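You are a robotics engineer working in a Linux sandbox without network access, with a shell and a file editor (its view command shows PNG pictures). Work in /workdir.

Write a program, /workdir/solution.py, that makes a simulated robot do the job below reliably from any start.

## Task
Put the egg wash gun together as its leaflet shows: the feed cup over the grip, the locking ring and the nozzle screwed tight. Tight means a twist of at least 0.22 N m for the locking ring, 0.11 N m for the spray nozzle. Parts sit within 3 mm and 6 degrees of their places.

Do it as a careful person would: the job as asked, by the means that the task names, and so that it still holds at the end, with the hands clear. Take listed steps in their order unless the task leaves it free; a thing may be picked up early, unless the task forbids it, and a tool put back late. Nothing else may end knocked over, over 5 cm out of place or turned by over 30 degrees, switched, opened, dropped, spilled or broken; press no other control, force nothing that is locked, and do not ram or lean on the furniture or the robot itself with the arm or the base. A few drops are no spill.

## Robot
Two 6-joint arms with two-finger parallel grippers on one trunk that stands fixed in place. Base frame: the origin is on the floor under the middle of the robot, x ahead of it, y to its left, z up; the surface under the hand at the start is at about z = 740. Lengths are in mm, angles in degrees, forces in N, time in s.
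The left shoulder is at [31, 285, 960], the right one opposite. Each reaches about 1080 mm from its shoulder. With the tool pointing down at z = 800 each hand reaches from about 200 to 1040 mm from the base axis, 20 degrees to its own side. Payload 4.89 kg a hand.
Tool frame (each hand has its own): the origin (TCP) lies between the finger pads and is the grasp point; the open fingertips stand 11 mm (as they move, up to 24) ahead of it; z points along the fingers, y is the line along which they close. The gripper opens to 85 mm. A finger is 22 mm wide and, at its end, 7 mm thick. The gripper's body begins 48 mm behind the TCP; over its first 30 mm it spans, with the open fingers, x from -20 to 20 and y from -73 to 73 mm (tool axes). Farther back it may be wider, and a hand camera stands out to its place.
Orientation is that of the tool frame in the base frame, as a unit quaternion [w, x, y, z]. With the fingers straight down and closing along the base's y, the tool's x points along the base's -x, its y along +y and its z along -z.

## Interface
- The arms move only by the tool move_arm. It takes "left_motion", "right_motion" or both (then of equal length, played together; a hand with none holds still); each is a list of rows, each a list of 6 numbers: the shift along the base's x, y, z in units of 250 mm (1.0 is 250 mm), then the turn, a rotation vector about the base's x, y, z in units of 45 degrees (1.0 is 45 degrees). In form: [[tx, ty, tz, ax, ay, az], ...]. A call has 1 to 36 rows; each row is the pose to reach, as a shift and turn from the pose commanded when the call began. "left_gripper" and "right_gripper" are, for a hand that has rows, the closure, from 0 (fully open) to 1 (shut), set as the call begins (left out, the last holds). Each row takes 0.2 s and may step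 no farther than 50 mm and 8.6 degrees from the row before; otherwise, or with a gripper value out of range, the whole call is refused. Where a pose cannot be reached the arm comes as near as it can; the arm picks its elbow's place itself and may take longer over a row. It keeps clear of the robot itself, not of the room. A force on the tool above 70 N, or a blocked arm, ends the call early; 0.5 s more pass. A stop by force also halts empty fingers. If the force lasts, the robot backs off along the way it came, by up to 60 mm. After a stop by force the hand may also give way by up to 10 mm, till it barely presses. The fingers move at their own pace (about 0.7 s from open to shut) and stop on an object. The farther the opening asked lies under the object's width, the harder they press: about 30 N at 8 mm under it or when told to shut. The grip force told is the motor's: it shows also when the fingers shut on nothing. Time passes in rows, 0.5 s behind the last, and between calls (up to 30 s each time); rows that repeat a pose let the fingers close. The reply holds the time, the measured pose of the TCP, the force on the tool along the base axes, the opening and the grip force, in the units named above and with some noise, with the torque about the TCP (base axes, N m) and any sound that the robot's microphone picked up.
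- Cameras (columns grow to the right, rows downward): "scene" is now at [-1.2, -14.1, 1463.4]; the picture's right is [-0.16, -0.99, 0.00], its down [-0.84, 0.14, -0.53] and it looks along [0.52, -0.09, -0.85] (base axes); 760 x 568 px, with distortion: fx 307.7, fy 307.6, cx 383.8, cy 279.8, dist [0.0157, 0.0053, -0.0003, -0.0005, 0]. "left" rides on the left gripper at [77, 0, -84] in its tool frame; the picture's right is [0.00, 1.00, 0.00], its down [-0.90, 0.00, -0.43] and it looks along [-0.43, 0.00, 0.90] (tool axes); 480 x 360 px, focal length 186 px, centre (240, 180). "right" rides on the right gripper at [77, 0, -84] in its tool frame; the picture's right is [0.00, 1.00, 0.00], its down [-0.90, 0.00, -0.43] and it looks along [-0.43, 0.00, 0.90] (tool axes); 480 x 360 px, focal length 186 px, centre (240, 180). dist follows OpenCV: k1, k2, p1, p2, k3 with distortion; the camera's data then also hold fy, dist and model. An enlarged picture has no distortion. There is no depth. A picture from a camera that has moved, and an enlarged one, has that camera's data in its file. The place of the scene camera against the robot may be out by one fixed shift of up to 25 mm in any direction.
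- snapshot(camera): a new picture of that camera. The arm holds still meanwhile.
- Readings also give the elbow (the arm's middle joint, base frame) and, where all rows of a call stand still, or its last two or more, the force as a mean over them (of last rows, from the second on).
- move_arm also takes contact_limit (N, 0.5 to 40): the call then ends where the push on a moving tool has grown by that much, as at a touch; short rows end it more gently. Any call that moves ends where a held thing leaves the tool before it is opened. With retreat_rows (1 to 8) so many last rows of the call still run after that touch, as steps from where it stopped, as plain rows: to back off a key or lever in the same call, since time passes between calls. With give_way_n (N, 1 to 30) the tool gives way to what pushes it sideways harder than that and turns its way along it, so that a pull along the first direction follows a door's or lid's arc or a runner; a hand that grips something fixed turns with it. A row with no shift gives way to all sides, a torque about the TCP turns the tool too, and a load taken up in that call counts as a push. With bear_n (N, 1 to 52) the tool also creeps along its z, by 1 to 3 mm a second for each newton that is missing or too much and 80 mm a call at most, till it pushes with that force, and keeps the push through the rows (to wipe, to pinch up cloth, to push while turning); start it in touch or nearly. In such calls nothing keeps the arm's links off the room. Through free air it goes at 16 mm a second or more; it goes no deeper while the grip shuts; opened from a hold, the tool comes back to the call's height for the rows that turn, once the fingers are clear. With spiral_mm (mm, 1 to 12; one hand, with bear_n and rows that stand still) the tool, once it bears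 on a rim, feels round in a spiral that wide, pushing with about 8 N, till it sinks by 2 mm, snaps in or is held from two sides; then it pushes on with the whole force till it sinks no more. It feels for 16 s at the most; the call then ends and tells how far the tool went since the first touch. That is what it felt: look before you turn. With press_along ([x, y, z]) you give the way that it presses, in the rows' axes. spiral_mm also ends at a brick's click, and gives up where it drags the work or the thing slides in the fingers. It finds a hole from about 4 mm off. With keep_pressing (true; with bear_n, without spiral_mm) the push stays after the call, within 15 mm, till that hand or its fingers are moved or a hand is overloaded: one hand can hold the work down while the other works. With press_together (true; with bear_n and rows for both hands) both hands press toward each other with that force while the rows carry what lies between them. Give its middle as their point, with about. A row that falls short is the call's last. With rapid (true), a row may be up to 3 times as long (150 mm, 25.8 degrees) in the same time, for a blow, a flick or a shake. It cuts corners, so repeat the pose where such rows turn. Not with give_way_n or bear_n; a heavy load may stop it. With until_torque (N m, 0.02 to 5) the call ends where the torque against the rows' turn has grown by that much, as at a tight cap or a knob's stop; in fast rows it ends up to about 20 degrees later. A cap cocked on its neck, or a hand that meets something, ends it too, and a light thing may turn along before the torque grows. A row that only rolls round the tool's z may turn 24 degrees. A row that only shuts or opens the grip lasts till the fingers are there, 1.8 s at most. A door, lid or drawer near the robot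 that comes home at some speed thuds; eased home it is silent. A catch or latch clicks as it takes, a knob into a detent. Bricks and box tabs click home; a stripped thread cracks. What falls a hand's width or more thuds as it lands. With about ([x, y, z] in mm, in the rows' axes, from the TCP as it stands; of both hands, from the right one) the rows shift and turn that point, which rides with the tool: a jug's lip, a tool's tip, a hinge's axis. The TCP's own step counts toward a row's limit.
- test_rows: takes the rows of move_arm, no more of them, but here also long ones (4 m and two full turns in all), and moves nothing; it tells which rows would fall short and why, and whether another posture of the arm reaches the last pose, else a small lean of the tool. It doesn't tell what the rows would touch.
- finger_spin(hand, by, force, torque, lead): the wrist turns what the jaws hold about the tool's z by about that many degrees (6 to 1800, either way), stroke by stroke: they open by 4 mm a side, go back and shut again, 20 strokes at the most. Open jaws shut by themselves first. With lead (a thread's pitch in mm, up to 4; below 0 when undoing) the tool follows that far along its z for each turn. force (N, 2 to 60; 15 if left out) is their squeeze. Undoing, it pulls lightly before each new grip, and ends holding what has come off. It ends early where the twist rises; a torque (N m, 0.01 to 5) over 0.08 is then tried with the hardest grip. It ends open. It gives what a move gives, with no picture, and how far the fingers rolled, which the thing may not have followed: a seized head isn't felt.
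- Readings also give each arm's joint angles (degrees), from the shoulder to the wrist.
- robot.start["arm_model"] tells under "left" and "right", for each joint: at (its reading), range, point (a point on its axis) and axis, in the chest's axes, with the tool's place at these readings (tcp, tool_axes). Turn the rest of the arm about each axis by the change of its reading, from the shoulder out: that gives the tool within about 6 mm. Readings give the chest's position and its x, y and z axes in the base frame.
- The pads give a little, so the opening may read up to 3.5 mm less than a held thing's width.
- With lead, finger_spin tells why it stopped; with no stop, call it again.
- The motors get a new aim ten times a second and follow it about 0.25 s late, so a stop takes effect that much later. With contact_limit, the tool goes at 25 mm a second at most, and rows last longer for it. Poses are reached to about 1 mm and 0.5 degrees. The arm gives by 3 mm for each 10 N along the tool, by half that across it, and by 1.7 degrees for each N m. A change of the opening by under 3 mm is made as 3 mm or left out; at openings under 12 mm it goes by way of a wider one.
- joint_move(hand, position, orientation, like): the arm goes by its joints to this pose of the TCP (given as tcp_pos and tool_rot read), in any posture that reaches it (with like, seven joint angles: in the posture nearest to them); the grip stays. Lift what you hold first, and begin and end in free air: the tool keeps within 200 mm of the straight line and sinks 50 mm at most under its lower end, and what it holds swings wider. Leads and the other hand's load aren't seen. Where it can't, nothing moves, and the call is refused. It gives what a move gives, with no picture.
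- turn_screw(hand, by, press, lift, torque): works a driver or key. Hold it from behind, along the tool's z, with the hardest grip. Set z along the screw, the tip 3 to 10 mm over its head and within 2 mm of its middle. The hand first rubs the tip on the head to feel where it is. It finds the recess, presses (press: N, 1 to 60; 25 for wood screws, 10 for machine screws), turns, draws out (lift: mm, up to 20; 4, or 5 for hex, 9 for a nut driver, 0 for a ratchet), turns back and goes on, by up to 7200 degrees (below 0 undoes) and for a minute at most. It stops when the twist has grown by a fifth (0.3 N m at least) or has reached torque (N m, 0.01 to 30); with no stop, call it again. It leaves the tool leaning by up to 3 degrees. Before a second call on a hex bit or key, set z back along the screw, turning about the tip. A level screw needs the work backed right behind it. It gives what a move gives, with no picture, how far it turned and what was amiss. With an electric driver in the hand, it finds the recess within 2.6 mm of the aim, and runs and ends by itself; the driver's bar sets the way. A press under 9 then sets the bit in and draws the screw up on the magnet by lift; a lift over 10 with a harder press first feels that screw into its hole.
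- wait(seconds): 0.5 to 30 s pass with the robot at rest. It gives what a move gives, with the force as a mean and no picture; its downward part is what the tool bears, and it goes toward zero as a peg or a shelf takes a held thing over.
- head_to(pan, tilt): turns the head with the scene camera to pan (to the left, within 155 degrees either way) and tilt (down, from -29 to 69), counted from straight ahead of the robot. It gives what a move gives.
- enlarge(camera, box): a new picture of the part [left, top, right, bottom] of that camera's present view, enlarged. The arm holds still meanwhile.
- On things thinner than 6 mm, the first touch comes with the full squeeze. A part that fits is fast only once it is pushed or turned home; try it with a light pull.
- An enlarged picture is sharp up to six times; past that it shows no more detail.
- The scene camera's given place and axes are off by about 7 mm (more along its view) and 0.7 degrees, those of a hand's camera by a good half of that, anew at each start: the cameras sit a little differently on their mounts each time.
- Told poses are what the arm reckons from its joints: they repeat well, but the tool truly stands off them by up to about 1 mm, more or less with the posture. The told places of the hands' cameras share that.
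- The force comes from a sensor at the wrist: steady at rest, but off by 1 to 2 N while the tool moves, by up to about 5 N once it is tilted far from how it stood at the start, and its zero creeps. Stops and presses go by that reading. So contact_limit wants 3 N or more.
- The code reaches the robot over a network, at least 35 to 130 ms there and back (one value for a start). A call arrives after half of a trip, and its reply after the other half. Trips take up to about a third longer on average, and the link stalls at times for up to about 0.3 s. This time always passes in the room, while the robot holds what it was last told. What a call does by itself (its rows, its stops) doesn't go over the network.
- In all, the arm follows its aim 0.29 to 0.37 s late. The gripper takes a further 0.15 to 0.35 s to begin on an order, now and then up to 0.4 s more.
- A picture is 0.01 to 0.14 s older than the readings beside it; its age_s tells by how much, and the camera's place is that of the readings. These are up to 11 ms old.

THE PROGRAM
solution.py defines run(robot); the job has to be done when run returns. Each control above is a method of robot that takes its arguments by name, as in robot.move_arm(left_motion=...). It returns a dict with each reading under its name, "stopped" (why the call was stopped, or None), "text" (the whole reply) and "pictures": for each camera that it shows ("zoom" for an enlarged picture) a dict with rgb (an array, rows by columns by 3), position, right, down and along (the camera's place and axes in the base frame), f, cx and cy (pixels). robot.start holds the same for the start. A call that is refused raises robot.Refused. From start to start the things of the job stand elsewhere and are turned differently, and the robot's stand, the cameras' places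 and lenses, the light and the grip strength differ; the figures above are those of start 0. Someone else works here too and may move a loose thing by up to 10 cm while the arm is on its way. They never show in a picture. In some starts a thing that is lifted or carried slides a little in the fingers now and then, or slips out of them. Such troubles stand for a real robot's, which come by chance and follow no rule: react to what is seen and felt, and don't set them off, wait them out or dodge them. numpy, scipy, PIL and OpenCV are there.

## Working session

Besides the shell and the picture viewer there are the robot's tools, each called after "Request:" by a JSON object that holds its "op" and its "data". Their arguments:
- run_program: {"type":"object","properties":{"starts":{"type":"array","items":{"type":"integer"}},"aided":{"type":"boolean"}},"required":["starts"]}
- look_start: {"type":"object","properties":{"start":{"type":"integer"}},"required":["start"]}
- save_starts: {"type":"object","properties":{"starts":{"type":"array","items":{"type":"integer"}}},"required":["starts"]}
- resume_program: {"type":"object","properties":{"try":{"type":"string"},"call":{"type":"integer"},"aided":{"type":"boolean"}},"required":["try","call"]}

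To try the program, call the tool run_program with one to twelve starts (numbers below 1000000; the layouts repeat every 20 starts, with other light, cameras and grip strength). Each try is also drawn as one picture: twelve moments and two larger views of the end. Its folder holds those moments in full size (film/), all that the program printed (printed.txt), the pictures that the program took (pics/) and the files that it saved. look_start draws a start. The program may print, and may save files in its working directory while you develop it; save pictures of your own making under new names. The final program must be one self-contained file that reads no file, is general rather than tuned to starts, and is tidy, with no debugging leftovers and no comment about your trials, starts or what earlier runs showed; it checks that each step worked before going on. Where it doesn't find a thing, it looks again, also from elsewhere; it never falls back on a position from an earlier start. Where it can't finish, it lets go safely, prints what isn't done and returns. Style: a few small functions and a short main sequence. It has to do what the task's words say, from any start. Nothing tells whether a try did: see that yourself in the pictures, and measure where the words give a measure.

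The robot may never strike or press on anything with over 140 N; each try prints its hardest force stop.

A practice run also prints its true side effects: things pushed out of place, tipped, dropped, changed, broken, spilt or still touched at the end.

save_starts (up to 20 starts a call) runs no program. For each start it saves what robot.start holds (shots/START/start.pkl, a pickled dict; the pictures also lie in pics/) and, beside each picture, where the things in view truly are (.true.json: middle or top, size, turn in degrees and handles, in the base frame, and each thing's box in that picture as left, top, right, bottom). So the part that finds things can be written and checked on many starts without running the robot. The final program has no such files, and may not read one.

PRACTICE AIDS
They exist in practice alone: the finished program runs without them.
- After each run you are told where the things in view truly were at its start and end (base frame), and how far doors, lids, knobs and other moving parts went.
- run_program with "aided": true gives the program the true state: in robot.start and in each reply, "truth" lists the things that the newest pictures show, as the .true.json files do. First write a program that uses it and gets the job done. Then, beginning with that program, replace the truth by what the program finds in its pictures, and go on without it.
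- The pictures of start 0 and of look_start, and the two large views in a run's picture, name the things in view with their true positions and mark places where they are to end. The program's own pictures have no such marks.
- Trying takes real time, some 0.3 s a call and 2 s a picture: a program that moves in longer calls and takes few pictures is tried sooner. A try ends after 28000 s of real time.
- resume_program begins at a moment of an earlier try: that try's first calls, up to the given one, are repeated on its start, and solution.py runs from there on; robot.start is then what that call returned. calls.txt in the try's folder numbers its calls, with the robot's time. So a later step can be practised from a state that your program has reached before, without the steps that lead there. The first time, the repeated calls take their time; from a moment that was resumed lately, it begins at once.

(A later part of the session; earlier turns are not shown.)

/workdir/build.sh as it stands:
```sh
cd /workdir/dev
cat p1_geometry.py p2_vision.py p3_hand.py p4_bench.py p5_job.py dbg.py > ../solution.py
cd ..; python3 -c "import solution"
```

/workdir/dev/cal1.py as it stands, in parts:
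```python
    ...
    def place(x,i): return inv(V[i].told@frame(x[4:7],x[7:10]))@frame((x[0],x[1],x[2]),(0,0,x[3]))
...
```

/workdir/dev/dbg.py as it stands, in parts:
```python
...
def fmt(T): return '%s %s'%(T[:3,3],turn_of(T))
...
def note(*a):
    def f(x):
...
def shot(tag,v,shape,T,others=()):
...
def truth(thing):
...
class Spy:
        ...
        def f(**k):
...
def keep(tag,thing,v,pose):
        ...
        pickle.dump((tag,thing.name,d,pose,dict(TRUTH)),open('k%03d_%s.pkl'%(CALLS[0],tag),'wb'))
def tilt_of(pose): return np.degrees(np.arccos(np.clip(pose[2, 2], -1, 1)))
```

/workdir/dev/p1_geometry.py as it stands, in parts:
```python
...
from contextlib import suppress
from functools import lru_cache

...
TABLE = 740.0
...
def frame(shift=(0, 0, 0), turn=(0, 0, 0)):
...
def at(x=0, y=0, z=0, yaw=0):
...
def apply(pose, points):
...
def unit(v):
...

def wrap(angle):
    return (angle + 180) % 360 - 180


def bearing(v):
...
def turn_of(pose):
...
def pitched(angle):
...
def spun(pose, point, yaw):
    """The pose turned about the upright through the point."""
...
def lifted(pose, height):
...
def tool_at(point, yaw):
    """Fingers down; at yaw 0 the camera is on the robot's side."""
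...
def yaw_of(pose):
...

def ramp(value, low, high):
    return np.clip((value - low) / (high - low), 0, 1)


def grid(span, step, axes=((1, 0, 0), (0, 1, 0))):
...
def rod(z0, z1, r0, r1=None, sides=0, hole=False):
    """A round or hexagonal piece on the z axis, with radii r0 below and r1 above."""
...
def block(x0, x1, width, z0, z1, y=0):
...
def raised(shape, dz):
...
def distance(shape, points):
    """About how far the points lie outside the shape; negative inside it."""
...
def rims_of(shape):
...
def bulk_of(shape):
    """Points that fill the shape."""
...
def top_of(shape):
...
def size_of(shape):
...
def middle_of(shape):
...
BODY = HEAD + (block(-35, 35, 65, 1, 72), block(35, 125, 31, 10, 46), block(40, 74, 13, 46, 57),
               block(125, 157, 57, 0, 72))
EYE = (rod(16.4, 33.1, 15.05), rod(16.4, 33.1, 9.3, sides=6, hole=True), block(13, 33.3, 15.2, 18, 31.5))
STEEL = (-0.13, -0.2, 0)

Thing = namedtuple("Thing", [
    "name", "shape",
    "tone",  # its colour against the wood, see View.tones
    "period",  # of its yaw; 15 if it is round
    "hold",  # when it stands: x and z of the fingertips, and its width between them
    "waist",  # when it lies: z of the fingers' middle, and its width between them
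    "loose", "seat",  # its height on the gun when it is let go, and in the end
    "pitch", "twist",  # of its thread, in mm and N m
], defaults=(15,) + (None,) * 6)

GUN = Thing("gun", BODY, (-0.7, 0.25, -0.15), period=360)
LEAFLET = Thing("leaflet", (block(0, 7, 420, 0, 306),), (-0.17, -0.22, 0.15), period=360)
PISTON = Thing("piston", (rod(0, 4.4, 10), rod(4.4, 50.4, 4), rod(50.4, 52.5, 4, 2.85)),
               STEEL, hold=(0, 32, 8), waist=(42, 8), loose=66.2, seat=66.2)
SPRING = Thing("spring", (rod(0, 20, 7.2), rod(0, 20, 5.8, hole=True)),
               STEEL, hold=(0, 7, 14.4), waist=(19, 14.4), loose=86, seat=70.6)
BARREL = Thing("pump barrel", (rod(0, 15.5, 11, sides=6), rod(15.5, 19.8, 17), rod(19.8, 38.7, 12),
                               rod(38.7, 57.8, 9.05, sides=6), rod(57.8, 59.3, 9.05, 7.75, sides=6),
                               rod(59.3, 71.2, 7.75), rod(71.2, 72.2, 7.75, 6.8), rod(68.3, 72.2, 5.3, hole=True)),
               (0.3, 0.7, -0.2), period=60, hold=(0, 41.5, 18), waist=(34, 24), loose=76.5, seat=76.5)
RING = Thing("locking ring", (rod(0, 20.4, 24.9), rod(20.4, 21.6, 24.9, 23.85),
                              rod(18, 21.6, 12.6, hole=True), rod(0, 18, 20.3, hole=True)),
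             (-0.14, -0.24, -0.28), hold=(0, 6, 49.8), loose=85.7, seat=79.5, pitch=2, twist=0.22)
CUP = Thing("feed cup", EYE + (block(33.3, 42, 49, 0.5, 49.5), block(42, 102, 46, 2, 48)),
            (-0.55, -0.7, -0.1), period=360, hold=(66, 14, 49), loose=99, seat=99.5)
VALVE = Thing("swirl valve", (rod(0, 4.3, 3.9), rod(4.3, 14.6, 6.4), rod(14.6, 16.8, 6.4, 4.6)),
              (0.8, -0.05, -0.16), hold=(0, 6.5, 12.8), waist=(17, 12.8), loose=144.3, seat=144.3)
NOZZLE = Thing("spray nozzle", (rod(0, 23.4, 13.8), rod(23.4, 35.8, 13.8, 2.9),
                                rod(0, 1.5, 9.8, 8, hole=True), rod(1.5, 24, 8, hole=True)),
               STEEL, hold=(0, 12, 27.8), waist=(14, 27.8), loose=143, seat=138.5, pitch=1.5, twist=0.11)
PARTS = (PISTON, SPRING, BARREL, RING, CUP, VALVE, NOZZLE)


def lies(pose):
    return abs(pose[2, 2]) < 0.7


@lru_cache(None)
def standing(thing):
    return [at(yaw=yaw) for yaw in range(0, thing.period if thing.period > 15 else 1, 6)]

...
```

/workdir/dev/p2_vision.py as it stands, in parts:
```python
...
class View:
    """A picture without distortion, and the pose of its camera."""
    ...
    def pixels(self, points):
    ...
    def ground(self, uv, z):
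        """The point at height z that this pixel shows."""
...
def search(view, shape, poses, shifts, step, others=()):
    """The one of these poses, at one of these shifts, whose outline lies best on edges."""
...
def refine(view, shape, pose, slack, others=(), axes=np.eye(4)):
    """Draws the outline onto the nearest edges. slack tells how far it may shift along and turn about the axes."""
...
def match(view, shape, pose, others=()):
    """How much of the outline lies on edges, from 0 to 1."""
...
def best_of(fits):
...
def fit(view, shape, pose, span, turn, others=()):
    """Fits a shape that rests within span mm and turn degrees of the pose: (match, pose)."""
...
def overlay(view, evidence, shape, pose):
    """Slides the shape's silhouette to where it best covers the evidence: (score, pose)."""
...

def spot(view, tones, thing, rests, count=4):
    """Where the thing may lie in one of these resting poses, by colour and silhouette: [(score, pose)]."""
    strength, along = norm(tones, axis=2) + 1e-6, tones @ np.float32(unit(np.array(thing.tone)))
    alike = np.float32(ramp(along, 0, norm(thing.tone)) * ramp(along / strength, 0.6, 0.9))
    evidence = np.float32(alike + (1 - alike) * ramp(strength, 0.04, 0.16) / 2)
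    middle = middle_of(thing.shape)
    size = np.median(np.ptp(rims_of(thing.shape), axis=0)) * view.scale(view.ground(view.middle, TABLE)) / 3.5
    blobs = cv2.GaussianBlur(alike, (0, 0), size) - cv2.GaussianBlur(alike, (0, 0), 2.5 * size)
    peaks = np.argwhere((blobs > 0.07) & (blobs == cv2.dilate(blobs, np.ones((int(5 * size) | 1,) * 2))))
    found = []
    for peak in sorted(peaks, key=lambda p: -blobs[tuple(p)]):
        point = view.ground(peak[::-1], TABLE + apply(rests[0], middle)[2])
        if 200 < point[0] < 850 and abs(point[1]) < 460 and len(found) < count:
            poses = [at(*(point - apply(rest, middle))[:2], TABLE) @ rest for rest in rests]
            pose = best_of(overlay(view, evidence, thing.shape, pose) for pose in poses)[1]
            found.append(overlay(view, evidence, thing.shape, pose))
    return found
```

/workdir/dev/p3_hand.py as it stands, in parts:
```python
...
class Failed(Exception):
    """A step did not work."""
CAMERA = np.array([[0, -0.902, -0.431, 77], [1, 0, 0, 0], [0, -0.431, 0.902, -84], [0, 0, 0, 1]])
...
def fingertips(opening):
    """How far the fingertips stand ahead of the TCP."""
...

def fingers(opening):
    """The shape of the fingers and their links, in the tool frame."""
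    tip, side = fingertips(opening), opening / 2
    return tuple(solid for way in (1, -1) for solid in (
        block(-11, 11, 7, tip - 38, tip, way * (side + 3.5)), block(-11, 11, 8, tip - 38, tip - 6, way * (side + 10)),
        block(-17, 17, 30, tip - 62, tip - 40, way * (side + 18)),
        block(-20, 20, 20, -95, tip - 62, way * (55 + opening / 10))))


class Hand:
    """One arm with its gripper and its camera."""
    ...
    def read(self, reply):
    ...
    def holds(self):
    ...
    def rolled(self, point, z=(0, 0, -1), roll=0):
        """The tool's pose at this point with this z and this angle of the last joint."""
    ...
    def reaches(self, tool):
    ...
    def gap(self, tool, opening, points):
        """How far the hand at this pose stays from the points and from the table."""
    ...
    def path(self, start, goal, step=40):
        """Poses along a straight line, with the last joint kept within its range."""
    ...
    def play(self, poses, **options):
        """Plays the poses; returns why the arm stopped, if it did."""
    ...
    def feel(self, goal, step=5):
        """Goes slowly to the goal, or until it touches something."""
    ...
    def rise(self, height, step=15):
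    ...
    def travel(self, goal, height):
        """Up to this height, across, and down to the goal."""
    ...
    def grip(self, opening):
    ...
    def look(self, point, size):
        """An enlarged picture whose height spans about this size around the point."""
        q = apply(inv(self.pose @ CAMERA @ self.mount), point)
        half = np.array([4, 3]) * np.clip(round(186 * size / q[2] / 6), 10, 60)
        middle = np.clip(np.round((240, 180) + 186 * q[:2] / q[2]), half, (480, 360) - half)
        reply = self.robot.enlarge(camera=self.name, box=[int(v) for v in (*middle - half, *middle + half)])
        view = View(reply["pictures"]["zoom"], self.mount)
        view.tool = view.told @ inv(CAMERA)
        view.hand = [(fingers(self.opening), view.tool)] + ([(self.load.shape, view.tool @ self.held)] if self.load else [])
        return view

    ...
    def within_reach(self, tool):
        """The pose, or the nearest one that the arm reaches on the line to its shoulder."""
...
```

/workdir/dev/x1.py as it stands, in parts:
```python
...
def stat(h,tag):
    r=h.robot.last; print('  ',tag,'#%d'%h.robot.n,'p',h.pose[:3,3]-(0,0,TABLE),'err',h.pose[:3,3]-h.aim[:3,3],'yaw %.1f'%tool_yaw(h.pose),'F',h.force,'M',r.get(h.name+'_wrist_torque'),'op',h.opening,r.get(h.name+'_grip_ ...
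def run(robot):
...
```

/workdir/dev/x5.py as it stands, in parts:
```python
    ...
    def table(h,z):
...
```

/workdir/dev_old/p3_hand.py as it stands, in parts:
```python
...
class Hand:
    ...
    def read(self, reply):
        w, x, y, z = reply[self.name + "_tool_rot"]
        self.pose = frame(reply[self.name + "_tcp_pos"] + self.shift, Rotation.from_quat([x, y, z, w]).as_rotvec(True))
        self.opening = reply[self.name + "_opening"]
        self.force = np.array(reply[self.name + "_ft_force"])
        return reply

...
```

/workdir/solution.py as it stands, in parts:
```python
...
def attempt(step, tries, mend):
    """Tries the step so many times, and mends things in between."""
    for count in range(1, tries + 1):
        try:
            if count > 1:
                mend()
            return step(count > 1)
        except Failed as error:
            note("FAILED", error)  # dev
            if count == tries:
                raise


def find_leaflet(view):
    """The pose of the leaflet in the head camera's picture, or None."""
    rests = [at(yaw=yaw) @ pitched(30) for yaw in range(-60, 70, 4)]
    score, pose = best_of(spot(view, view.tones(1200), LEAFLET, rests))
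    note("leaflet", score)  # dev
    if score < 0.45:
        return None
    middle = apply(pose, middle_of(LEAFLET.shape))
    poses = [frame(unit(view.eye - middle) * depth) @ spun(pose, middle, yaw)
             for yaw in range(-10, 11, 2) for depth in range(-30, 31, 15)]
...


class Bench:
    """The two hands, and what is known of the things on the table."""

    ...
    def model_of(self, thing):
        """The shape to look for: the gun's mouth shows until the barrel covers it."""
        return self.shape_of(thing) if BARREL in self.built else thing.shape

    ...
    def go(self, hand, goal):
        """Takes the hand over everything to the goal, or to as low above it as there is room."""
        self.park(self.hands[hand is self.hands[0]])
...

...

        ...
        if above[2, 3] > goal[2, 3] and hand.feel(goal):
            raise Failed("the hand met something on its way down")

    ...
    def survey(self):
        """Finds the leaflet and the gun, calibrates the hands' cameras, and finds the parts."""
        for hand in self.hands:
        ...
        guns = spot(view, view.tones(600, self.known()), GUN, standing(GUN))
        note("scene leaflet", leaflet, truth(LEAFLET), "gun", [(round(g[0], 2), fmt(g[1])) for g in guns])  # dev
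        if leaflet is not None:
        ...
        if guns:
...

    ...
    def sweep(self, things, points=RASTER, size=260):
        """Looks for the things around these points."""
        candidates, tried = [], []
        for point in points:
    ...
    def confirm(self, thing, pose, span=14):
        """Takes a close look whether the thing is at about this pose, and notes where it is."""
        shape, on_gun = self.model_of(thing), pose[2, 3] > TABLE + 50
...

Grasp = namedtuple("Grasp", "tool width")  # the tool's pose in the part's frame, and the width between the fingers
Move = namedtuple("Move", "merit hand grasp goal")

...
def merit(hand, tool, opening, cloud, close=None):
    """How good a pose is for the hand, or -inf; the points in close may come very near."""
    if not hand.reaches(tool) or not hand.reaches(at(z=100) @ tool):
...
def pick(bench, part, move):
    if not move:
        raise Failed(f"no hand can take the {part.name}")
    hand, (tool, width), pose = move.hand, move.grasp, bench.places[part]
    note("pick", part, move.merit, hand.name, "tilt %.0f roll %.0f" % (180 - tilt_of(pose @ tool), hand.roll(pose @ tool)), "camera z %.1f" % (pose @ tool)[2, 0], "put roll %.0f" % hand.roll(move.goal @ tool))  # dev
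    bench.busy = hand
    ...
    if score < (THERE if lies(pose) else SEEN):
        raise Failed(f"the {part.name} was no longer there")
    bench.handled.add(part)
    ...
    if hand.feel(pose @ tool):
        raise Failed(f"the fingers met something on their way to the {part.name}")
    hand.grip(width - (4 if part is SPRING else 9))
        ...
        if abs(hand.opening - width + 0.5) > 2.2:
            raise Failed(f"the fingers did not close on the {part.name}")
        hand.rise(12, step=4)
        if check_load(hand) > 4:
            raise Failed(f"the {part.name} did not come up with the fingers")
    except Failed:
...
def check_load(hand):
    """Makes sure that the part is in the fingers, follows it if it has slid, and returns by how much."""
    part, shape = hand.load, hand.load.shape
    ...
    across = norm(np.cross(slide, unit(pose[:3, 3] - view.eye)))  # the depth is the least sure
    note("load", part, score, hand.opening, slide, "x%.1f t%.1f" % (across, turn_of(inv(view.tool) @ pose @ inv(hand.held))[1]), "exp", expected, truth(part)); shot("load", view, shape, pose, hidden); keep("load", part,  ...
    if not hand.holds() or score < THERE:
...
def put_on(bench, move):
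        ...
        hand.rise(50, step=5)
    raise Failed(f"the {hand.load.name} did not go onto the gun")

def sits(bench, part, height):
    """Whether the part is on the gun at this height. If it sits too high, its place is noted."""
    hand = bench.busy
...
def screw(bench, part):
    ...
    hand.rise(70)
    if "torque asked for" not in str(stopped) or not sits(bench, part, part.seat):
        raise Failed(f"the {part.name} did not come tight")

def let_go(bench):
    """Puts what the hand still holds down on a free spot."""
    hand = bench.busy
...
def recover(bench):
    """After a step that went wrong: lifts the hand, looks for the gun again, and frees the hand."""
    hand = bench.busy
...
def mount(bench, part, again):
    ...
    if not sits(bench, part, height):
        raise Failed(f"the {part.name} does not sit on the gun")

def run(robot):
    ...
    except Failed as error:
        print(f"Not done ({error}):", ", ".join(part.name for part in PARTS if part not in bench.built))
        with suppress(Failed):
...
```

View /workdir/m.png

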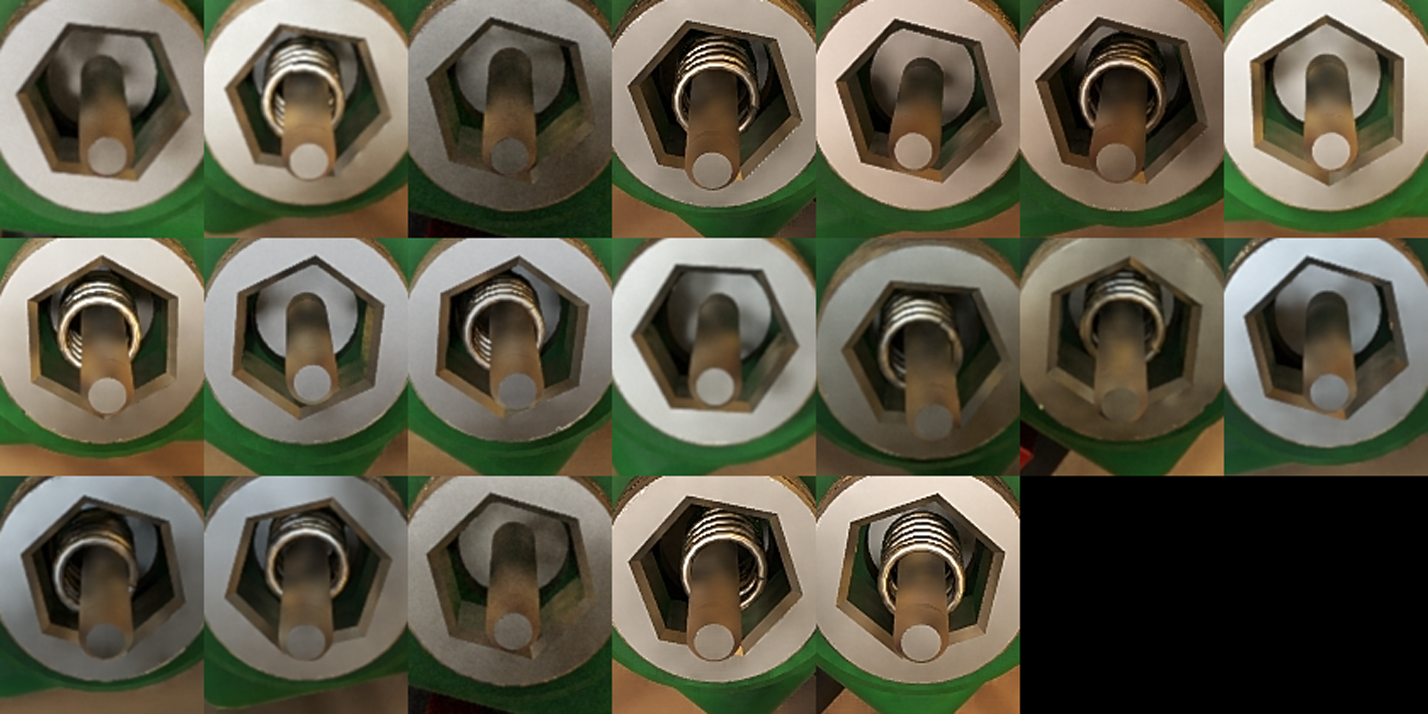

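```bash
cd /workdir/dev; mkdir -p old; cp p?_*.py old/; python3 - <<'E'
s=open('p1_geometry.py').read()
a=s.index('Thing = namedtuple(')
s=s[:a]+'''Thing = namedtuple("Thing", [
    "name", "shape",
    "tone",  # its colour against the wood, see View.tones
    "tilts",  # of its axis, in the ways that it can rest; the usual one first
    "period",  # of its yaw; 15 if it is round
    "hold",  # when it stands: x and z of the fingertips, and its width between them
    "waist",  # when it lies: z of the fingers' middle, and its width between them
    "loose", "seat",  # its height on the gun when it is let go, and in the end
    "pitch", "twist",  # of its thread, in mm and N m
], defaults=((0,), 15) + (None,) * 6)

GUN = Thing("gun", BODY, (-0.7, 0.25, -0.15), period=360)
LEAFLET = Thing("leaflet", (block(0, 7, 420, 0, 306),), (-0.17, -0.22, 0.15), (30,), period=360)
PISTON = Thing("piston", (rod(0, 4.4, 10), rod(4.4, 50.4, 4), rod(50.4, 52.5, 4, 2.85)),
               STEEL, (0, 97), hold=(0, 32, 8), waist=(42, 8), loose=66.2, seat=66.2)
SPRING = Thing("spring", (rod(0, 20, 7.2), rod(0, 20, 5.8, hole=True)),
               STEEL, (0, 90), hold=(0, 7, 14.4), waist=(15, 14.4), loose=92, seat=70.6)
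BARREL = Thing("pump barrel", (rod(0, 15.5, 11, sides=6), rod(15.5, 19.8, 17), rod(19.8, 38.7, 12),
                               rod(38.7, 57.8, 9.05, sides=6), rod(57.8, 59.3, 9.05, 7.75, sides=6),
                               rod(59.3, 71.2, 7.75), rod(71.2, 72.2, 7.75, 6.8), rod(68.3, 72.2, 5.3, hole=True)),
               (0.3, 0.7, -0.2), (0, 77, 100), period=60, hold=(0, 41.5, 18), waist=(53, 18), loose=76.5, seat=76.5)
RING = Thing("locking ring", (rod(0, 20.4, 24.9), rod(20.4, 21.6, 24.9, 23.85),
                              rod(18, 21.6, 12.6, hole=True), rod(0, 18, 20.3, hole=True)),
             (-0.14, -0.24, -0.28), (0, 90, 180), hold=(0, 6, 49.8), waist=(16, 49.8), loose=85.7, seat=79.5,
             pitch=2, twist=0.22)
CUP = Thing("feed cup", EYE + (block(33.3, 42, 49, 0.5, 49.5), block(42, 102, 46, 2, 48)),
            (-0.55, -0.7, -0.1), period=360, hold=(66, 14, 49), loose=99, seat=99.5)
VALVE = Thing("swirl valve", (rod(0, 4.3, 3.9), rod(4.3, 14.6, 6.4), rod(14.6, 16.8, 6.4, 4.6)),
              (0.8, -0.05, -0.16), (0, 90, 180), hold=(0, 6.5, 12.8), waist=(17, 12.8), loose=144.3, seat=144.3)
NOZZLE = Thing("spray nozzle", (rod(0, 23.4, 13.8), rod(23.4, 35.8, 13.8, 2.9),
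                                rod(0, 1.5, 9.8, 8, hole=True), rod(1.5, 24, 8, hole=True)),
               STEEL, (90, 0), hold=(0, 12, 27.8), waist=(14, 27.8), loose=143, seat=138.5, pitch=1.5, twist=0.11)
PARTS = (PISTON, SPRING, BARREL, RING, CUP, VALVE, NOZZLE)


def resting(thing, tilt, point=(0, 0), yaw=0):
    """Its pose on the table with its middle above the point; a lying hexagon has its flats to the sides."""
    pose = pitched(tilt) @ at(yaw=30 * (tilt > 45)) @ frame(-middle_of(thing.shape))
    return at(*point[:2], TABLE - apply(pose, rims_of(thing.shape))[:, 2].min(), yaw) @ pose


def rests(thing, tilt):
    """All the poses that look different, at this tilt."""
    yaws = range(0, 360, 15) if tilt % 180 else range(0, thing.period if thing.period > 15 else 1, 6)
    return [resting(thing, tilt, yaw=yaw) for yaw in yaws]


def gun_with(parts):
    """The shape of the gun with these parts at these heights."""
    whole = sum((raised(part.shape, height) for part, height in parts.items()), BODY)
    return tuple(s for s in whole if not s.hole) if parts else BODY
'''
s=s.replace('''def ramp(value''','''def tilt_of(pose):
    return np.degrees(np.arccos(np.clip(pose[2, 2], -1, 1)))


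def lies(pose):
    return abs(pose[2, 2]) < 0.7


def ramp(value''')
s=s.replace('''def wrap(angle):
    return (angle + 180) % 360 - 180
''','''def wrap(angle):
    return (angle + 180) % 360 - 180
''')
open('p1_geometry.py','w').write(s)

s=open('p2_vision.py').read()
s=s.replace('''def spot(view, tones, thing, rests, count=4):
    """Where the thing may lie in one of these resting poses, by colour and silhouette: [(score, pose)]."""''','''def spot(view, tones, thing, poses, count=4):
    """Where the thing may rest in one of these poses, by colour and silhouette: [(score, pose)]."""''')
s=s.replace('''TABLE + apply(rests[0], middle)[2])''','''apply(poses[0], middle)[2])''')
s=s.replace('''            poses = [at(*(point - apply(rest, middle))[:2], TABLE) @ rest for rest in rests]
            pose = best_of(overlay(view, evidence, thing.shape, pose) for pose in poses)[1]
''','''            pose = best_of(overlay(view, evidence, thing.shape, at(*point[:2]) @ pose) for pose in poses)[1]
''')
s=s.replace("200 < point[0] < 850 and abs(point[1]) < 460","200 < point[0] < (1000 if thing is LEAFLET else 880) and abs(point[1]) < 460")
open('p2_vision.py','w').write(s)

s=open('p3_hand.py').read()
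s=s.replace('''def fingers(opening):
    """The shape of the fingers and their links, in the tool frame."""
    tip, side = fingertips(opening), opening / 2
''','''def fingers(opening):
    """The shape of the fingers and their links, in the tool frame."""
    tip, side = fingertips(opening), opening / 2
''')
open('p3_hand.py','w').write(s)

s=open('dbg.py').read()
s=s.replace("def tilt_of(pose): return np.degrees(np.arccos(np.clip(pose[2, 2], -1, 1)))\n","")
open('dbg.py','w').write(s)
E
cat > p4_bench.py <<'E'


# ---------------------------------------------------------------- finding things

HIGH = TABLE + 330  # from this height on a hand clears everything
RASTER = np.array([(x, y, TABLE) for y, way in ((300, 1), (100, -1), (-100, 1), (-300, -1))
                   for x in (280, 440, 600, 760)[::way]])
SEEN = 0.43  # the least match of a thing that is searched for
THERE = 0.3  # the least match of a thing whose place is known


def attempt(step, tries, mend):
    """Tries the step so many times, and mends things in between."""
    for count in range(1, tries + 1):
        try:
            if count > 1:
                mend()
            return step(count > 1)
        except Failed as error:
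            note("FAILED", error)  # dev
            if count == tries:
                raise


def find_leaflet(view):
    """The pose of the leaflet in the head camera's picture, or None."""
    poses = [resting(LEAFLET, *LEAFLET.tilts, yaw=yaw) for yaw in range(-60, 70, 4)]
    score, pose = best_of(spot(view, view.tones(1200), LEAFLET, poses))
    note("leaflet", score)  # dev
    if score < 0.45:
        return None
    middle = apply(pose, middle_of(LEAFLET.shape))
    poses = [frame(unit(view.eye - middle) * depth) @ spun(pose, middle, yaw)
             for yaw in range(-10, 11, 2) for depth in range(-30, 31, 15)]
    pose = refine(view, LEAFLET.shape, search(view, LEAFLET.shape, poses, grid(28, 4), 5), (20, 20, 20, 0, 0, 5))
    return frame(view.ground(view.pixels(pose[:3, 3]), TABLE) - pose[:3, 3]) @ pose


class Bench:
    """The two hands, and what is known of the things on the table."""

    def __init__(self, robot):
        self.robot = robot
        self.hands = Hand(robot, "left"), Hand(robot, "right")
        self.busy = self.hands[0]  # the hand that last took a part
        self.places = {}  # the poses of the things on the table
        self.built = {}  # the heights of the parts on the gun
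        self.unsure = []  # shape and pose of a part that may be on the gun
        self.upset = set()  # the parts that may have been tipped over
        self.spots = []  # points that are known to be on the table
        self.searches = 0

    def shape_of(self, thing):
        return gun_with(self.built) if thing is GUN else thing.shape

    def model_of(self, thing):
        """The shape to look for: the gun's mouth shows until the barrel covers it."""
        return self.shape_of(thing) if BARREL in self.built else thing.shape

    def tilts_of(self, thing):
        return thing.tilts if thing in self.upset else thing.tilts[:1]

    def known(self, *but):
        return [(self.shape_of(thing), pose) for thing, pose in self.places.items() if thing not in but] + self.unsure

    def cloud(self, *but):
        return np.vstack([apply(pose, bulk_of(shape)) for shape, pose in self.known(*but)] + [(0, 0, 0)])

    def vacant(self, points, *but):
        return all(distance(shape, apply(inv(pose), points)).min() > 4 for shape, pose in self.known(*but))

    def in_sight(self, tool, point, *but):
        return self.vacant(np.linspace(point, (tool @ CAMERA)[:3, 3], 40), *but)

    def free_spot(self, part):
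        cloud = self.cloud(part)[:, :2]
        return max(self.spots, key=lambda spot: min(norm(cloud - spot, axis=1).min(), 160) - norm(spot - (480, 0)) / 10)

    def hand_for(self, point):
        return max(self.hands, key=lambda hand: (hand.load is not None, hand.side * point[1]))

    def park(self, hand):
        rest = tool_at((330, hand.side * 620, HIGH + 30), 0)
        if norm(hand.pose - rest) > 10:
            hand.travel(rest, rest[2, 3])

    def go(self, hand, goal):
        """Takes the hand over everything to the goal, or to as low above it as there is room."""
        self.park(self.hands[hand is self.hands[0]])
        cloud = self.cloud()

        def lowest(poses_at, height):
            while height < HIGH + 30 and any(hand.gap(pose, hand.opening, cloud) < 12 for pose in poses_at(height)):
                height += 20
            return height

        goal = lifted(goal, lowest(lambda z: [lifted(goal, z)], goal[2, 3]))
        above = lifted(goal, TABLE + top_of(self.shape_of(GUN)) + 35)
        least = max(above[2, 3], hand.pose[2, 3])
        hand.travel(above, lowest(lambda z: hand.path(lifted(hand.pose, z), lifted(goal, z)), least))
        if above[2, 3] > goal[2, 3] and hand.feel(goal):
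            raise Failed("the hand met something on its way down")

    def overview(self, point, size, hand=None):
        hand = hand or self.hand_for(point)
        self.go(hand, hand.within_reach(hand.rolled((*point[:2], HIGH))))
        return hand.look(point, size)

    def close_view(self, thing, point, yaw=None):
        """A picture of the point from above; with a yaw, one that looks aslant in about that direction."""
        hand, size = self.hand_for(point), size_of(self.model_of(thing)) + 60
        over = (*point[:2], np.clip(TABLE + size, TABLE + 150, HIGH))
        roll, back = (0, 0) if yaw is None else (hand.roll(tool_at(over, yaw)), 70)
        tools = [hand.within_reach(hand.rolled(over, roll=np.clip(wrap(roll + turn), -160, 160)) @ at(back))
                 for turn in (0, 40, -40, 80, -80, 130, -130)]
        self.go(hand, max(tools, key=lambda tool: self.in_sight(tool, point, thing)))
        return hand.look(point, size)

    def survey(self):
        """Finds the leaflet and the gun, calibrates the hands' cameras, and finds the parts."""
        for hand in self.hands:
            self.park(hand)
        for pan, tilt in ((0, 48), (15, 42), (-15, 54)):
            self.robot.head_to(pan=pan, tilt=tilt)
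            box = [0, 0, *self.robot.start["pictures"]["scene"]["rgb"].shape[1::-1]]
            view = View(self.robot.enlarge(camera="scene", box=box)["pictures"]["zoom"])
            leaflet = find_leaflet(view)
            if leaflet is not None:
                self.places[LEAFLET] = leaflet
                break
        guns = spot(view, view.tones(600, self.known()), GUN, rests(GUN, 0))
        note("scene leaflet", leaflet, truth(LEAFLET), "gun", [(round(g[0], 2), fmt(g[1])) for g in guns])  # dev
        if leaflet is not None:
            self.confirm(LEAFLET, leaflet, 60)
        if guns:
            self.places[GUN] = best_of(guns)[1]
        self.find_gun(moved=True)
        for hand in self.hands:
            attempt(lambda again: self.calibrate(hand), 3, self.find_gun)
        self.sweep(PARTS, RASTER)
        middles = [apply(pose, middle_of(shape))[:2] for shape, pose in self.known(LEAFLET)]
        self.spots = [share * a + (1 - share) * b for a, b in permutations(middles, 2) for share in (0.5, 0.8)]

    def calibrate(self, hand):
        self.overview(apply(self.places[GUN], (0, 0, 92)), 300, hand)
        hand.calibrate(self.places[GUN])

    def find_gun(self, moved=False):
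        if not self.find(GUN, moved):
            raise Failed("the gun was not found")

    def find(self, thing, moved=False):
        """Looks for the thing where it last was, then around there, then everywhere, and tells whether it found it."""
        last = self.places.pop(thing, None)
        if last is not None and (moved or not self.confirm(thing, last)):
            self.sweep([thing], [apply(last, middle_of(thing.shape))], 360)
        if thing not in self.places:
            self.sweep([thing], RASTER + self.searches % 2 * np.array([50, 70, 0]))
            self.searches += 1
        if thing not in self.places:
            self.upset.add(thing)
        return thing in self.places

    def sweep(self, things, points, size=260):
        """Looks for the things around these points."""
        candidates, tried = [], []
        for point in points:
            view = self.overview(point, size)
            tones = view.tones(200, self.known() + view.hand)
            candidates += [(score, thing, pose) for thing in things for tilt in self.tilts_of(thing)
                           for score, pose in spot(view, tones, thing, rests(thing, tilt))]
            keep("sweep", things[0], view, self.places)  # dev
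        for score, thing, pose in sorted(candidates, key=lambda candidate: -candidate[0]):
            middle = apply(pose, middle_of(thing.shape))
            new = all(other is not thing or norm(point - middle) > 8 for other, point in tried)
            if thing not in self.places and score > 0.12 and new and self.vacant(middle) and len(tried) < 2 * len(things) + 6:
                tried.append((thing, middle))
                note("candidate", thing, score, tilt_of(pose))  # dev
                with suppress(Failed):
                    self.confirm(thing, pose)

    def confirm(self, thing, pose, span=14):
        """Takes a close look whether the thing is at about this pose, and notes where it is."""
        shape = self.model_of(thing)
        view = self.close_view(thing, apply(pose, middle_of(shape)))
        if self.tilts_of(thing) in ((0,), LEAFLET.tilts):
            score, pose = fit(view, shape, pose, span, {15: 0, 60: 30}.get(thing.period, 15), self.known(thing) + view.hand)
        else:
            score, pose = self.identify(thing, apply(pose, middle_of(shape)), view)
        note("confirm", thing, score, pose, truth(thing)); shot("confirm " + thing.name, view, shape, pose); keep("confirm", thing, view, pose)  # dev
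        found = score > SEEN and self.vacant(apply(pose, middle_of(shape)), thing)
        if found:
            self.places[thing] = pose
        return found

    def identify(self, thing, point, view):
        """Tells which way up and which way round a part rests, from this view and two slanting ones: (match, pose)."""
        def fitted(view, pose, span, turn):
            turn *= lies(pose) or thing.period > 15
            return fit(view, thing.shape, pose, span, turn, self.known(thing) + view.hand)

        fits = [best_of(fitted(view, resting(thing, tilt, point, yaw), 18, 30) for yaw in range(0, 360 if tilt % 180 else 1, 60))
                for tilt in self.tilts_of(thing)]
        score, best = best_of(fits)
        if score < THERE + 0.05:
            return score, best
        point = apply(best, middle_of(thing.shape))
        poses = [pose for _, pose in fits]
        poses += [spun(pose, apply(pose, middle_of(thing.shape)), 180) for pose in poses if lies(pose)]
        views = [view] + [self.close_view(thing, point, bearing(best[:2, 2]) + turn) for turn in (0, 180)]
        verdicts = [[fitted(view, pose, 12, 9) for view in views] for pose in poses]
        for pose, v in zip(poses, verdicts): note("  guess %.0f %.0f" % (tilt_of(pose), bearing(pose[:2, 2])), *[f[0] for f in v])  # dev
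        for v in views[1:]: keep("aslant%d" % views.index(v), thing, v, best)  # dev
        return best_of((np.mean([score for score, _ in fits]), best_of(fits)[1]) for fits in verdicts)
E
cat > p5_job.py <<'E'


# ---------------------------------------------------------------- planning

Grasp = namedtuple("Grasp", "tool width")  # the tool's pose in the part's frame, and the width between the fingers
Move = namedtuple("Move", "merit hand grasp goal")


def grasps(part, pose):
    """The ways to hold a part at this pose by its sides."""
    if not lies(pose):
        x, z, width = part.hold
        foot = np.eye(4) if tilt_of(pose) < 90 else at(z=top_of(part.shape)) @ pitched(180)
        yaws = {CUP: (0, 180), BARREL: range(30, 360, 60)}.get(part, range(0, 360, 15))
        return [Grasp(foot @ at(x, 0, z) @ at(yaw=yaw) @ pitched(180 + lean) @ at(6 * np.sign(lean), 0, -fingertips(width)), width)
                for yaw in yaws for lean in (0, 25, -25, 45, -45)]
    z, width = part.waist
    point = apply(pose, (0, 0, z))
    depths = {lean: min(8, (point[2] - TABLE - 1.5 - 11 * abs(np.sin(np.radians(lean)))) / np.cos(np.radians(lean)))
              for lean in tilt_of(pose) - np.array([50, 60, 75, 90])}
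    return [Grasp(inv(pose) @ at(*point, bearing(pose[:2, 2])) @ pitched(180 + lean) @ at(z=depth - fingertips(width), yaw=yaw), width)
            for lean, depth in depths.items() if depth >= min(5, max(depths.values())) for yaw in (0, 180)]


def end_grasps(part, pose):
    """The ways to hold a lying part by its two ends."""
    length, point = top_of(part.shape), apply(pose, middle_of(part.shape))
    depths = {lean: min(8, (point[2] - TABLE - 1.5 - 11 * abs(np.sin(np.radians(lean)))) / np.cos(np.radians(lean)))
              for lean in (0, 20, -20, 35, -35)}
    return [Grasp(inv(pose) @ at(*point, bearing(pose[:2, 2]) + yaw) @ pitched(180 + lean) @ at(z=depth - fingertips(length)), length)
            for lean, depth in depths.items() for yaw in (90, -90) if lies(pose) and depth > -1]


def merit(hand, tool, opening, cloud, close=None):
    """How good a pose is for the hand, or -inf; the points in close may come very near."""
    if tilt_of(tool) < 88 or not hand.reaches(tool) or not hand.reaches(at(z=100) @ tool):
        return -np.inf
    room = min(25, hand.gap(tool, opening, cloud), np.inf if close is None else 4 + 4 * hand.gap(tool, opening, close))
    ease = hand.side * tool[1, 3] / 100 - abs(hand.roll(tool)) / 30 + tilt_of(tool) / 5 - 2 * hand.mishaps
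    return room + ease if room > 3 else -np.inf


def best_moves(bench, part, pose, ways, goals):
    """Some moves by these grasps to these goals, those with most room first."""
    others, around = bench.cloud(part), bench.cloud(part, GUN)
    gun = apply(bench.places[GUN], bulk_of(bench.shape_of(GUN)))
    moves = []
    for hand in bench.hands:
        picks = [(merit(hand, pose @ way.tool, way.width + 20, others)
                  + 15 * bench.in_sight(at(z=75) @ pose @ way.tool, apply(pose, middle_of(part.shape)), part), way) for way in ways]
        enough = len(moves) + 100
        for first, way in sorted(picks, key=lambda pick: -pick[0]):
            if first > -np.inf and len(moves) < enough:
                puts = [(merit(hand, goal @ way.tool, way.width + 14, around, gun), goal) for goal in goals]
                moves += [Move(first + second, hand, way, goal) for second, goal in puts if second > -np.inf]
    return sorted(moves, key=lambda move: -move.merit)


def move_to_gun(bench, part, pose):
    goals = [bench.places[GUN] @ at(z=part.loose, yaw=yaw) for yaw in range(0, 360, part.period)]
    return next(iter(best_moves(bench, part, pose, grasps(part, pose), goals)), None) if tilt_of(pose) < 135 else None


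def move_aside(bench, part, pose):
    """A move to a free spot of the table, that turns the part further upright or lets it be taken to the gun."""
    tilt = min(part.tilts, key=lambda tilt: abs(tilt - tilt_of(pose)))
    tilt = 90 if tilt == 180 else 0 if part is RING else tilt
    goals = [resting(part, tilt, bench.free_spot(part), yaw) for yaw in range(0, 360, 30)]
    for move in best_moves(bench, part, pose, grasps(part, pose) + end_grasps(part, pose), goals)[:30]:
        if tilt < tilt_of(pose) - 45 or move_to_gun(bench, part, move.goal):
            return move
    raise Failed(f"no hand can take the {part.name}")


# ---------------------------------------------------------------- handling

def pick(bench, part, move):
    hand, (tool, width), pose = move.hand, move.grasp, bench.places[part]
    note("pick", part, move.merit, hand.name, "tilt %.0f roll %.0f" % (180 - tilt_of(pose @ tool), hand.roll(pose @ tool)), "width", width, "put tilt %.0f roll %.0f" % (180 - tilt_of(move.goal @ tool), hand.roll(move.goal @ tool)))  # dev
    bench.busy = hand
    hand.grip(width + 20)
    bench.go(hand, at(z=75) @ pose @ tool)
    view = hand.look(apply(pose, middle_of(part.shape)), size_of(part.shape) + 25)
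    score, pose = fit(view, part.shape, pose, 6, 3 * (part.period > 15 or lies(pose)), bench.known(part) + view.hand)
    note("hover", part, score, pose, truth(part)); shot("hover", view, part.shape, pose); keep("hover", part, view, pose)  # dev
    if score < (THERE if lies(pose) else SEEN):
        raise Failed(f"the {part.name} was no longer there")
    bench.upset.add(part)
    bench.places[part] = pose
    hand.move(at(z=75) @ pose @ tool)
    if hand.feel(pose @ tool) and (hand.pose - pose @ tool)[2, 3] > 2:
        raise Failed(f"the fingers met something on their way to the {part.name}")
    hand.grip(width - (4 if part is SPRING else 9))
    note("gripped", hand.opening, LAST[0][hand.name + "_grip_force"], (hand.pose - pose @ tool)[:3, 3])  # dev
    hand.load, hand.held = part, inv(hand.pose) @ pose
    hand.held[1, 3] = inv(tool)[1, 3]
    try:
        if abs(hand.opening - width + 0.5) > 2.2:
            raise Failed(f"the fingers did not close on the {part.name}")
        hand.rise(12, step=4)
        if check_load(hand) > 4:
            raise Failed(f"the {part.name} did not come up with the fingers")
    except Failed:
        hand.feel(pose @ tool, 2)
        release(hand)
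        raise
    del bench.places[part]
    hand.rise(50)


def check_load(hand):
    """Makes sure that the part is in the fingers, follows it if it has slid, and returns by how much."""
    part, shape = hand.load, hand.load.shape
    view = hand.look(apply(hand.pose @ hand.held, middle_of(shape)), size_of(shape) + 30)
    hidden = [(fingers(hand.opening) + fingers(hand.opening - 2.4), view.tool)]  # the pads' edges don't count
    expected = view.tool @ hand.held

    def fitted(start):
        pose = refine(view, shape, start, (2, 1, 2, 0, 3, 0), hidden, view.tool)
        return match(view, shape, pose, hidden), pose

    score, pose = fitted(expected)
    if score < SEEN:
        slid = fitted(search(view, shape, [expected], grid(14, 1, view.tool[:3, (0, 2)].T), 1, hidden))
        score, pose = slid if slid[0] > score + 0.15 else (score, pose)
    slide = apply(pose, middle_of(shape)) - apply(expected, middle_of(shape))
    across = norm(np.cross(slide, unit(pose[:3, 3] - view.eye)))  # the depth is the least sure
    note("load", part, score, hand.opening, slide, "x%.1f t%.1f" % (across, turn_of(inv(view.tool) @ pose @ inv(hand.held))[1]), "exp", expected, truth(part)); shot("load", view, shape, pose, hidden); keep("load", part, view, expected)  # dev
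    if not hand.holds() or score < THERE - 0.05:
        raise Failed(f"the {part.name} slipped in the fingers")
    if across < 1.5 and norm(slide) < 4.5 and norm(turn_of(pose @ inv(expected))) < 2.5:
        return 0
    note("adopted")  # dev
    hand.held = inv(view.tool) @ pose
    return norm(slide)


def release(hand):
    hand.grip(hand.opening + 15)
    hand.load = None
    hand.rise(70)


def set_down(bench, hand, pose):
    part, tool = hand.load, pose @ inv(hand.held)
    bench.go(hand, at(z=80) @ tool)
    hand.feel(at(z=-2) @ tool, 3)
    bench.places[part] = pose
    release(hand)


def measure_gun(bench, hand, parts):
    """Measures where the gun stands now, with these parts on it."""
    gun, shape = bench.places[GUN], gun_with(parts if BARREL in parts else {})
    view = hand.look(apply(gun, (10, 0, top_of(shape) - 25)), 120)
    score, gun = fit(view, shape, gun, 8, 9, view.hand)
    note("gun", score, gun, truth(GUN)); shot("gun", view, shape, gun, view.hand); keep("gun", GUN, view, gun)  # dev
    if score < SEEN - 0.05:
        raise Failed("the gun was not seen where it had been")
    bench.places[GUN] = gun
    return view


def insert(bench, hand, yaw):
    """Lowers the hand's load onto the gun at this yaw, and tells whether it has come to its place."""
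    part, top = hand.load, top_of(bench.shape_of(GUN))

    def tool(height):
        return bench.places[GUN] @ at(z=height, yaw=yaw) @ inv(hand.held)

    def excess():
        return (hand.pose @ hand.held)[2, 3] - TABLE - part.loose

    def home(touches):
        return excess() < 12 if part is SPRING else bool(touches) and -3 < excess() < 2

    above = tool(top + 35)
    bench.go(hand, hand.rolled(above[:3, 3], roll=hand.roll(above)) @ at(-25, 40))
    measure_gun(bench, hand, bench.built)
    bench.go(hand, tool(top + 35))
    check_load(hand)
    hand.move(tool(top + 35), tool(top + 14))
    hand.move(tool(top + 6))
    for _ in range(3):
        touches = hand.feel(at(z=-6 - excess()) @ hand.pose)
        note("down", str(touches)[:40], excess(), truth(part))  # dev
        if not home(touches):
            check_load(hand)
        if touches and excess() > 2 and not home(touches):
            hand.play([hand.pose], bear_n=8, spiral_mm=3, press_along=[0, 0, -1])
            note("spiral", excess(), LAST[0][hand.name + "_ft_force"], hand.pose @ hand.held, truth(part))  # dev
        if home(touches):
            return hand.holds()
    return False


def put_on(bench, move):
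    hand, yaw = move.hand, yaw_of(inv(bench.places[GUN]) @ move.goal)
    for offset in (0, 3, -3):
        if insert(bench, hand, yaw + offset):
            return release(hand)
        hand.rise(50, step=5)
    raise Failed(f"the {hand.load.name} did not go onto the gun")


def sits(bench, part, height):
    """Whether the part is on the gun at this height. If it sits too high, its place is noted."""
    hand, shape = bench.busy, part.shape
    shifts, least = (grid(1.5, 0.5, np.eye(3)), 0.58) if part is SPRING else (grid(16, 0.5, [(0, 0, 1)]) + (0, 0, 8), SEEN)
    bench.unsure = [(shape, bench.places[GUN] @ at(z=height))]
    for roll in (0, 90, -90):
        over = hand.rolled(apply(bench.places[GUN], (0, 0, height + top_of(shape) + 70)), roll=roll)
        bench.go(hand, over @ at(-25))
        view = measure_gun(bench, hand, {**bench.built, part: height})
        gun = bench.places[GUN]
        hidden = [*view.hand, (BODY, gun), *((other.shape, gun @ at(z=z)) for other, z in bench.built.items())]
        pose = search(view, shape, [gun @ at(z=height)], shifts, 0.8, hidden)
        pose = refine(view, shape, pose, (0.3, 0.3, 2, 0, 0, 2 * (part.period > 15)), hidden)
        seen, excess = match(view, shape, pose, hidden) > least, pose[2, 3] - TABLE - height
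        note("sits", part, match(view, shape, pose, hidden), excess, pose, truth(part)); shot("sits", view, shape, pose, hidden); keep("sits", part, view, pose)  # dev
        if seen and abs(excess) < (4 if part is SPRING else 2.5):
            bench.unsure = []
            bench.places.pop(part, None)
            return True
        if seen and excess > 0:
            bench.places[part] = pose
    return False


def screw(bench, part):
    hand, (_, z, width) = bench.busy, part.hold
    point = apply(bench.places[GUN], (0, 0, part.loose + z + fingertips(width)))
    bench.unsure = [(part.shape, bench.places[GUN] @ at(z=part.loose))]
    hand.grip(width + 14)
    bench.go(hand, at(z=60) @ hand.rolled(point))
    if hand.feel(hand.rolled(point)):
        raise Failed(f"the fingers met something on their way to the {part.name}")
    for _ in range(3):
        stopped = hand.read(bench.robot.finger_spin(
            hand=hand.name, by=1200, force=25, torque=part.twist + 0.13, lead=part.pitch))["stopped"]
        note("spin", hand.pose, hand.opening, hand.roll(hand.pose))  # dev
        if stopped:
            break
    hand.rise(70)
    if "torque asked for" not in str(stopped) or not sits(bench, part, part.seat):
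        raise Failed(f"the {part.name} did not come tight")


def let_go(bench):
    """Puts what the hand still holds down on a free spot."""
    hand = bench.busy
    if hand.load and hand.holds():
        pose = hand.rolled((*bench.free_spot(hand.load), TABLE)) @ hand.held
        set_down(bench, hand, at(z=TABLE - apply(pose, rims_of(hand.load.shape))[:, 2].min()) @ pose)
    hand.load = None
    hand.grip(60)


def recover(bench):
    """After a step that went wrong: lifts the hand, looks for the gun again, and frees the hand."""
    hand = bench.busy
    hand.mishaps += 1
    if hand.pose[2, 3] < HIGH - 60:
        hand.rise(60, step=8)
    if not hand.holds():
        let_go(bench)
    bench.find_gun()
    let_go(bench)


def mount(bench, part, again):
    """Takes the part from where it is and puts it on the gun."""
    height = part.loose if part.twist else part.seat
    if (again or part not in bench.places) and not bench.find(part) and sits(bench, part, height):
        return
    for _ in range(3):
        if part not in bench.places:
            raise Failed(f"the {part.name} was not found")
        bench.unsure = []
        move = move_to_gun(bench, part, bench.places[part])
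        if move:
            pick(bench, part, move)
            put_on(bench, move)
            break
        move = move_aside(bench, part, bench.places[part])
        pick(bench, part, move)
        set_down(bench, move.hand, move.goal)
        bench.find(part)
    if not sits(bench, part, height):
        bench.places.pop(part, None)
        raise Failed(f"the {part.name} does not sit on the gun")


def run(robot):
    robot = Spy(robot)  # dev
    bench = Bench(robot)
    robot.bench = bench  # dev
    try:
        bench.survey()
        for part in PARTS:
            attempt(lambda again: mount(bench, part, again), 6, lambda: recover(bench))
            if part.twist:
                attempt(lambda again: screw(bench, part), 3, lambda: recover(bench))
            bench.built[part] = part.seat
    except Failed as error:
        print(f"Not done ({error}):", ", ".join(part.name for part in PARTS if part not in bench.built))
        with suppress(Failed):
            let_go(bench)
    for hand in bench.hands:
        with suppress(Failed):
            bench.park(hand)
    for t in (GUN,) + PARTS: note("end", t, truth(t))  # dev
E
sed -i 's/^from functools import lru_cache/from functools import lru_cache\nfrom itertools import permutations/' p1_geometry.py; cat t2.py; cd ..; sh build.sh
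```

```text
exec(open('/workdir/dev/d0.py').read())
for f in ('p4_bench','p5_job'): exec(open('/workdir/dev/%s.py'%f).read())
class R: start=pickle.load(open('/workdir/shots/0/start.pkl','rb'))
D=scene_data()
for s in range(20):
    T=start_truth(s); T.update({t['name']:t for k in D[s] for t in D[s][k][1] if t['name']=='leaflet' and abs(t['centre'][1])<400})
    b=Bench(R); b.places={t:true_pose(T,t.name) for t in (GUN,LEAFLET)+PARTS if t is not LEAFLET or 'leaflet' in T}; out=[]; t0=time.time()
    middles = [apply(pose, middle_of(shape))[:2] for shape, pose in b.known(LEAFLET)]
    b.spots = [(0.8 * a + 0.2 * c, (a + c) / 2)[i] for a in middles for c in middles for i in (0, 1) if a is not c]
    for p in PARTS:
        P=b.places[p]; m=move_to_gun(b,p,P); o=p.name.split()[-1][:3]
        if not m:
            m=move_aside(b,p,P); o+=' RELOC'
            if m: o+=' %.0f w%.0f %s'%(m.merit,m.grasp.width,m.goal[:2,3].round()); P=m.goal; m=move_to_gun(b,p,P)
        if m:
            o+=' %.0f%s'%(m.merit,m.hand.name[0])
            if p is NOZZLE: G=m.goal@m.grasp.tool; o+=' tilt%.0f cam%.1f r%.0f'%(180-tilt_of(G),G[2,0],m.hand.roll(G))
        out.append(o); del b.places[p]; b.built[p]=p.seat
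    print(s,'|'.join(out),'%.0fs'%(time.time()-t0))
```

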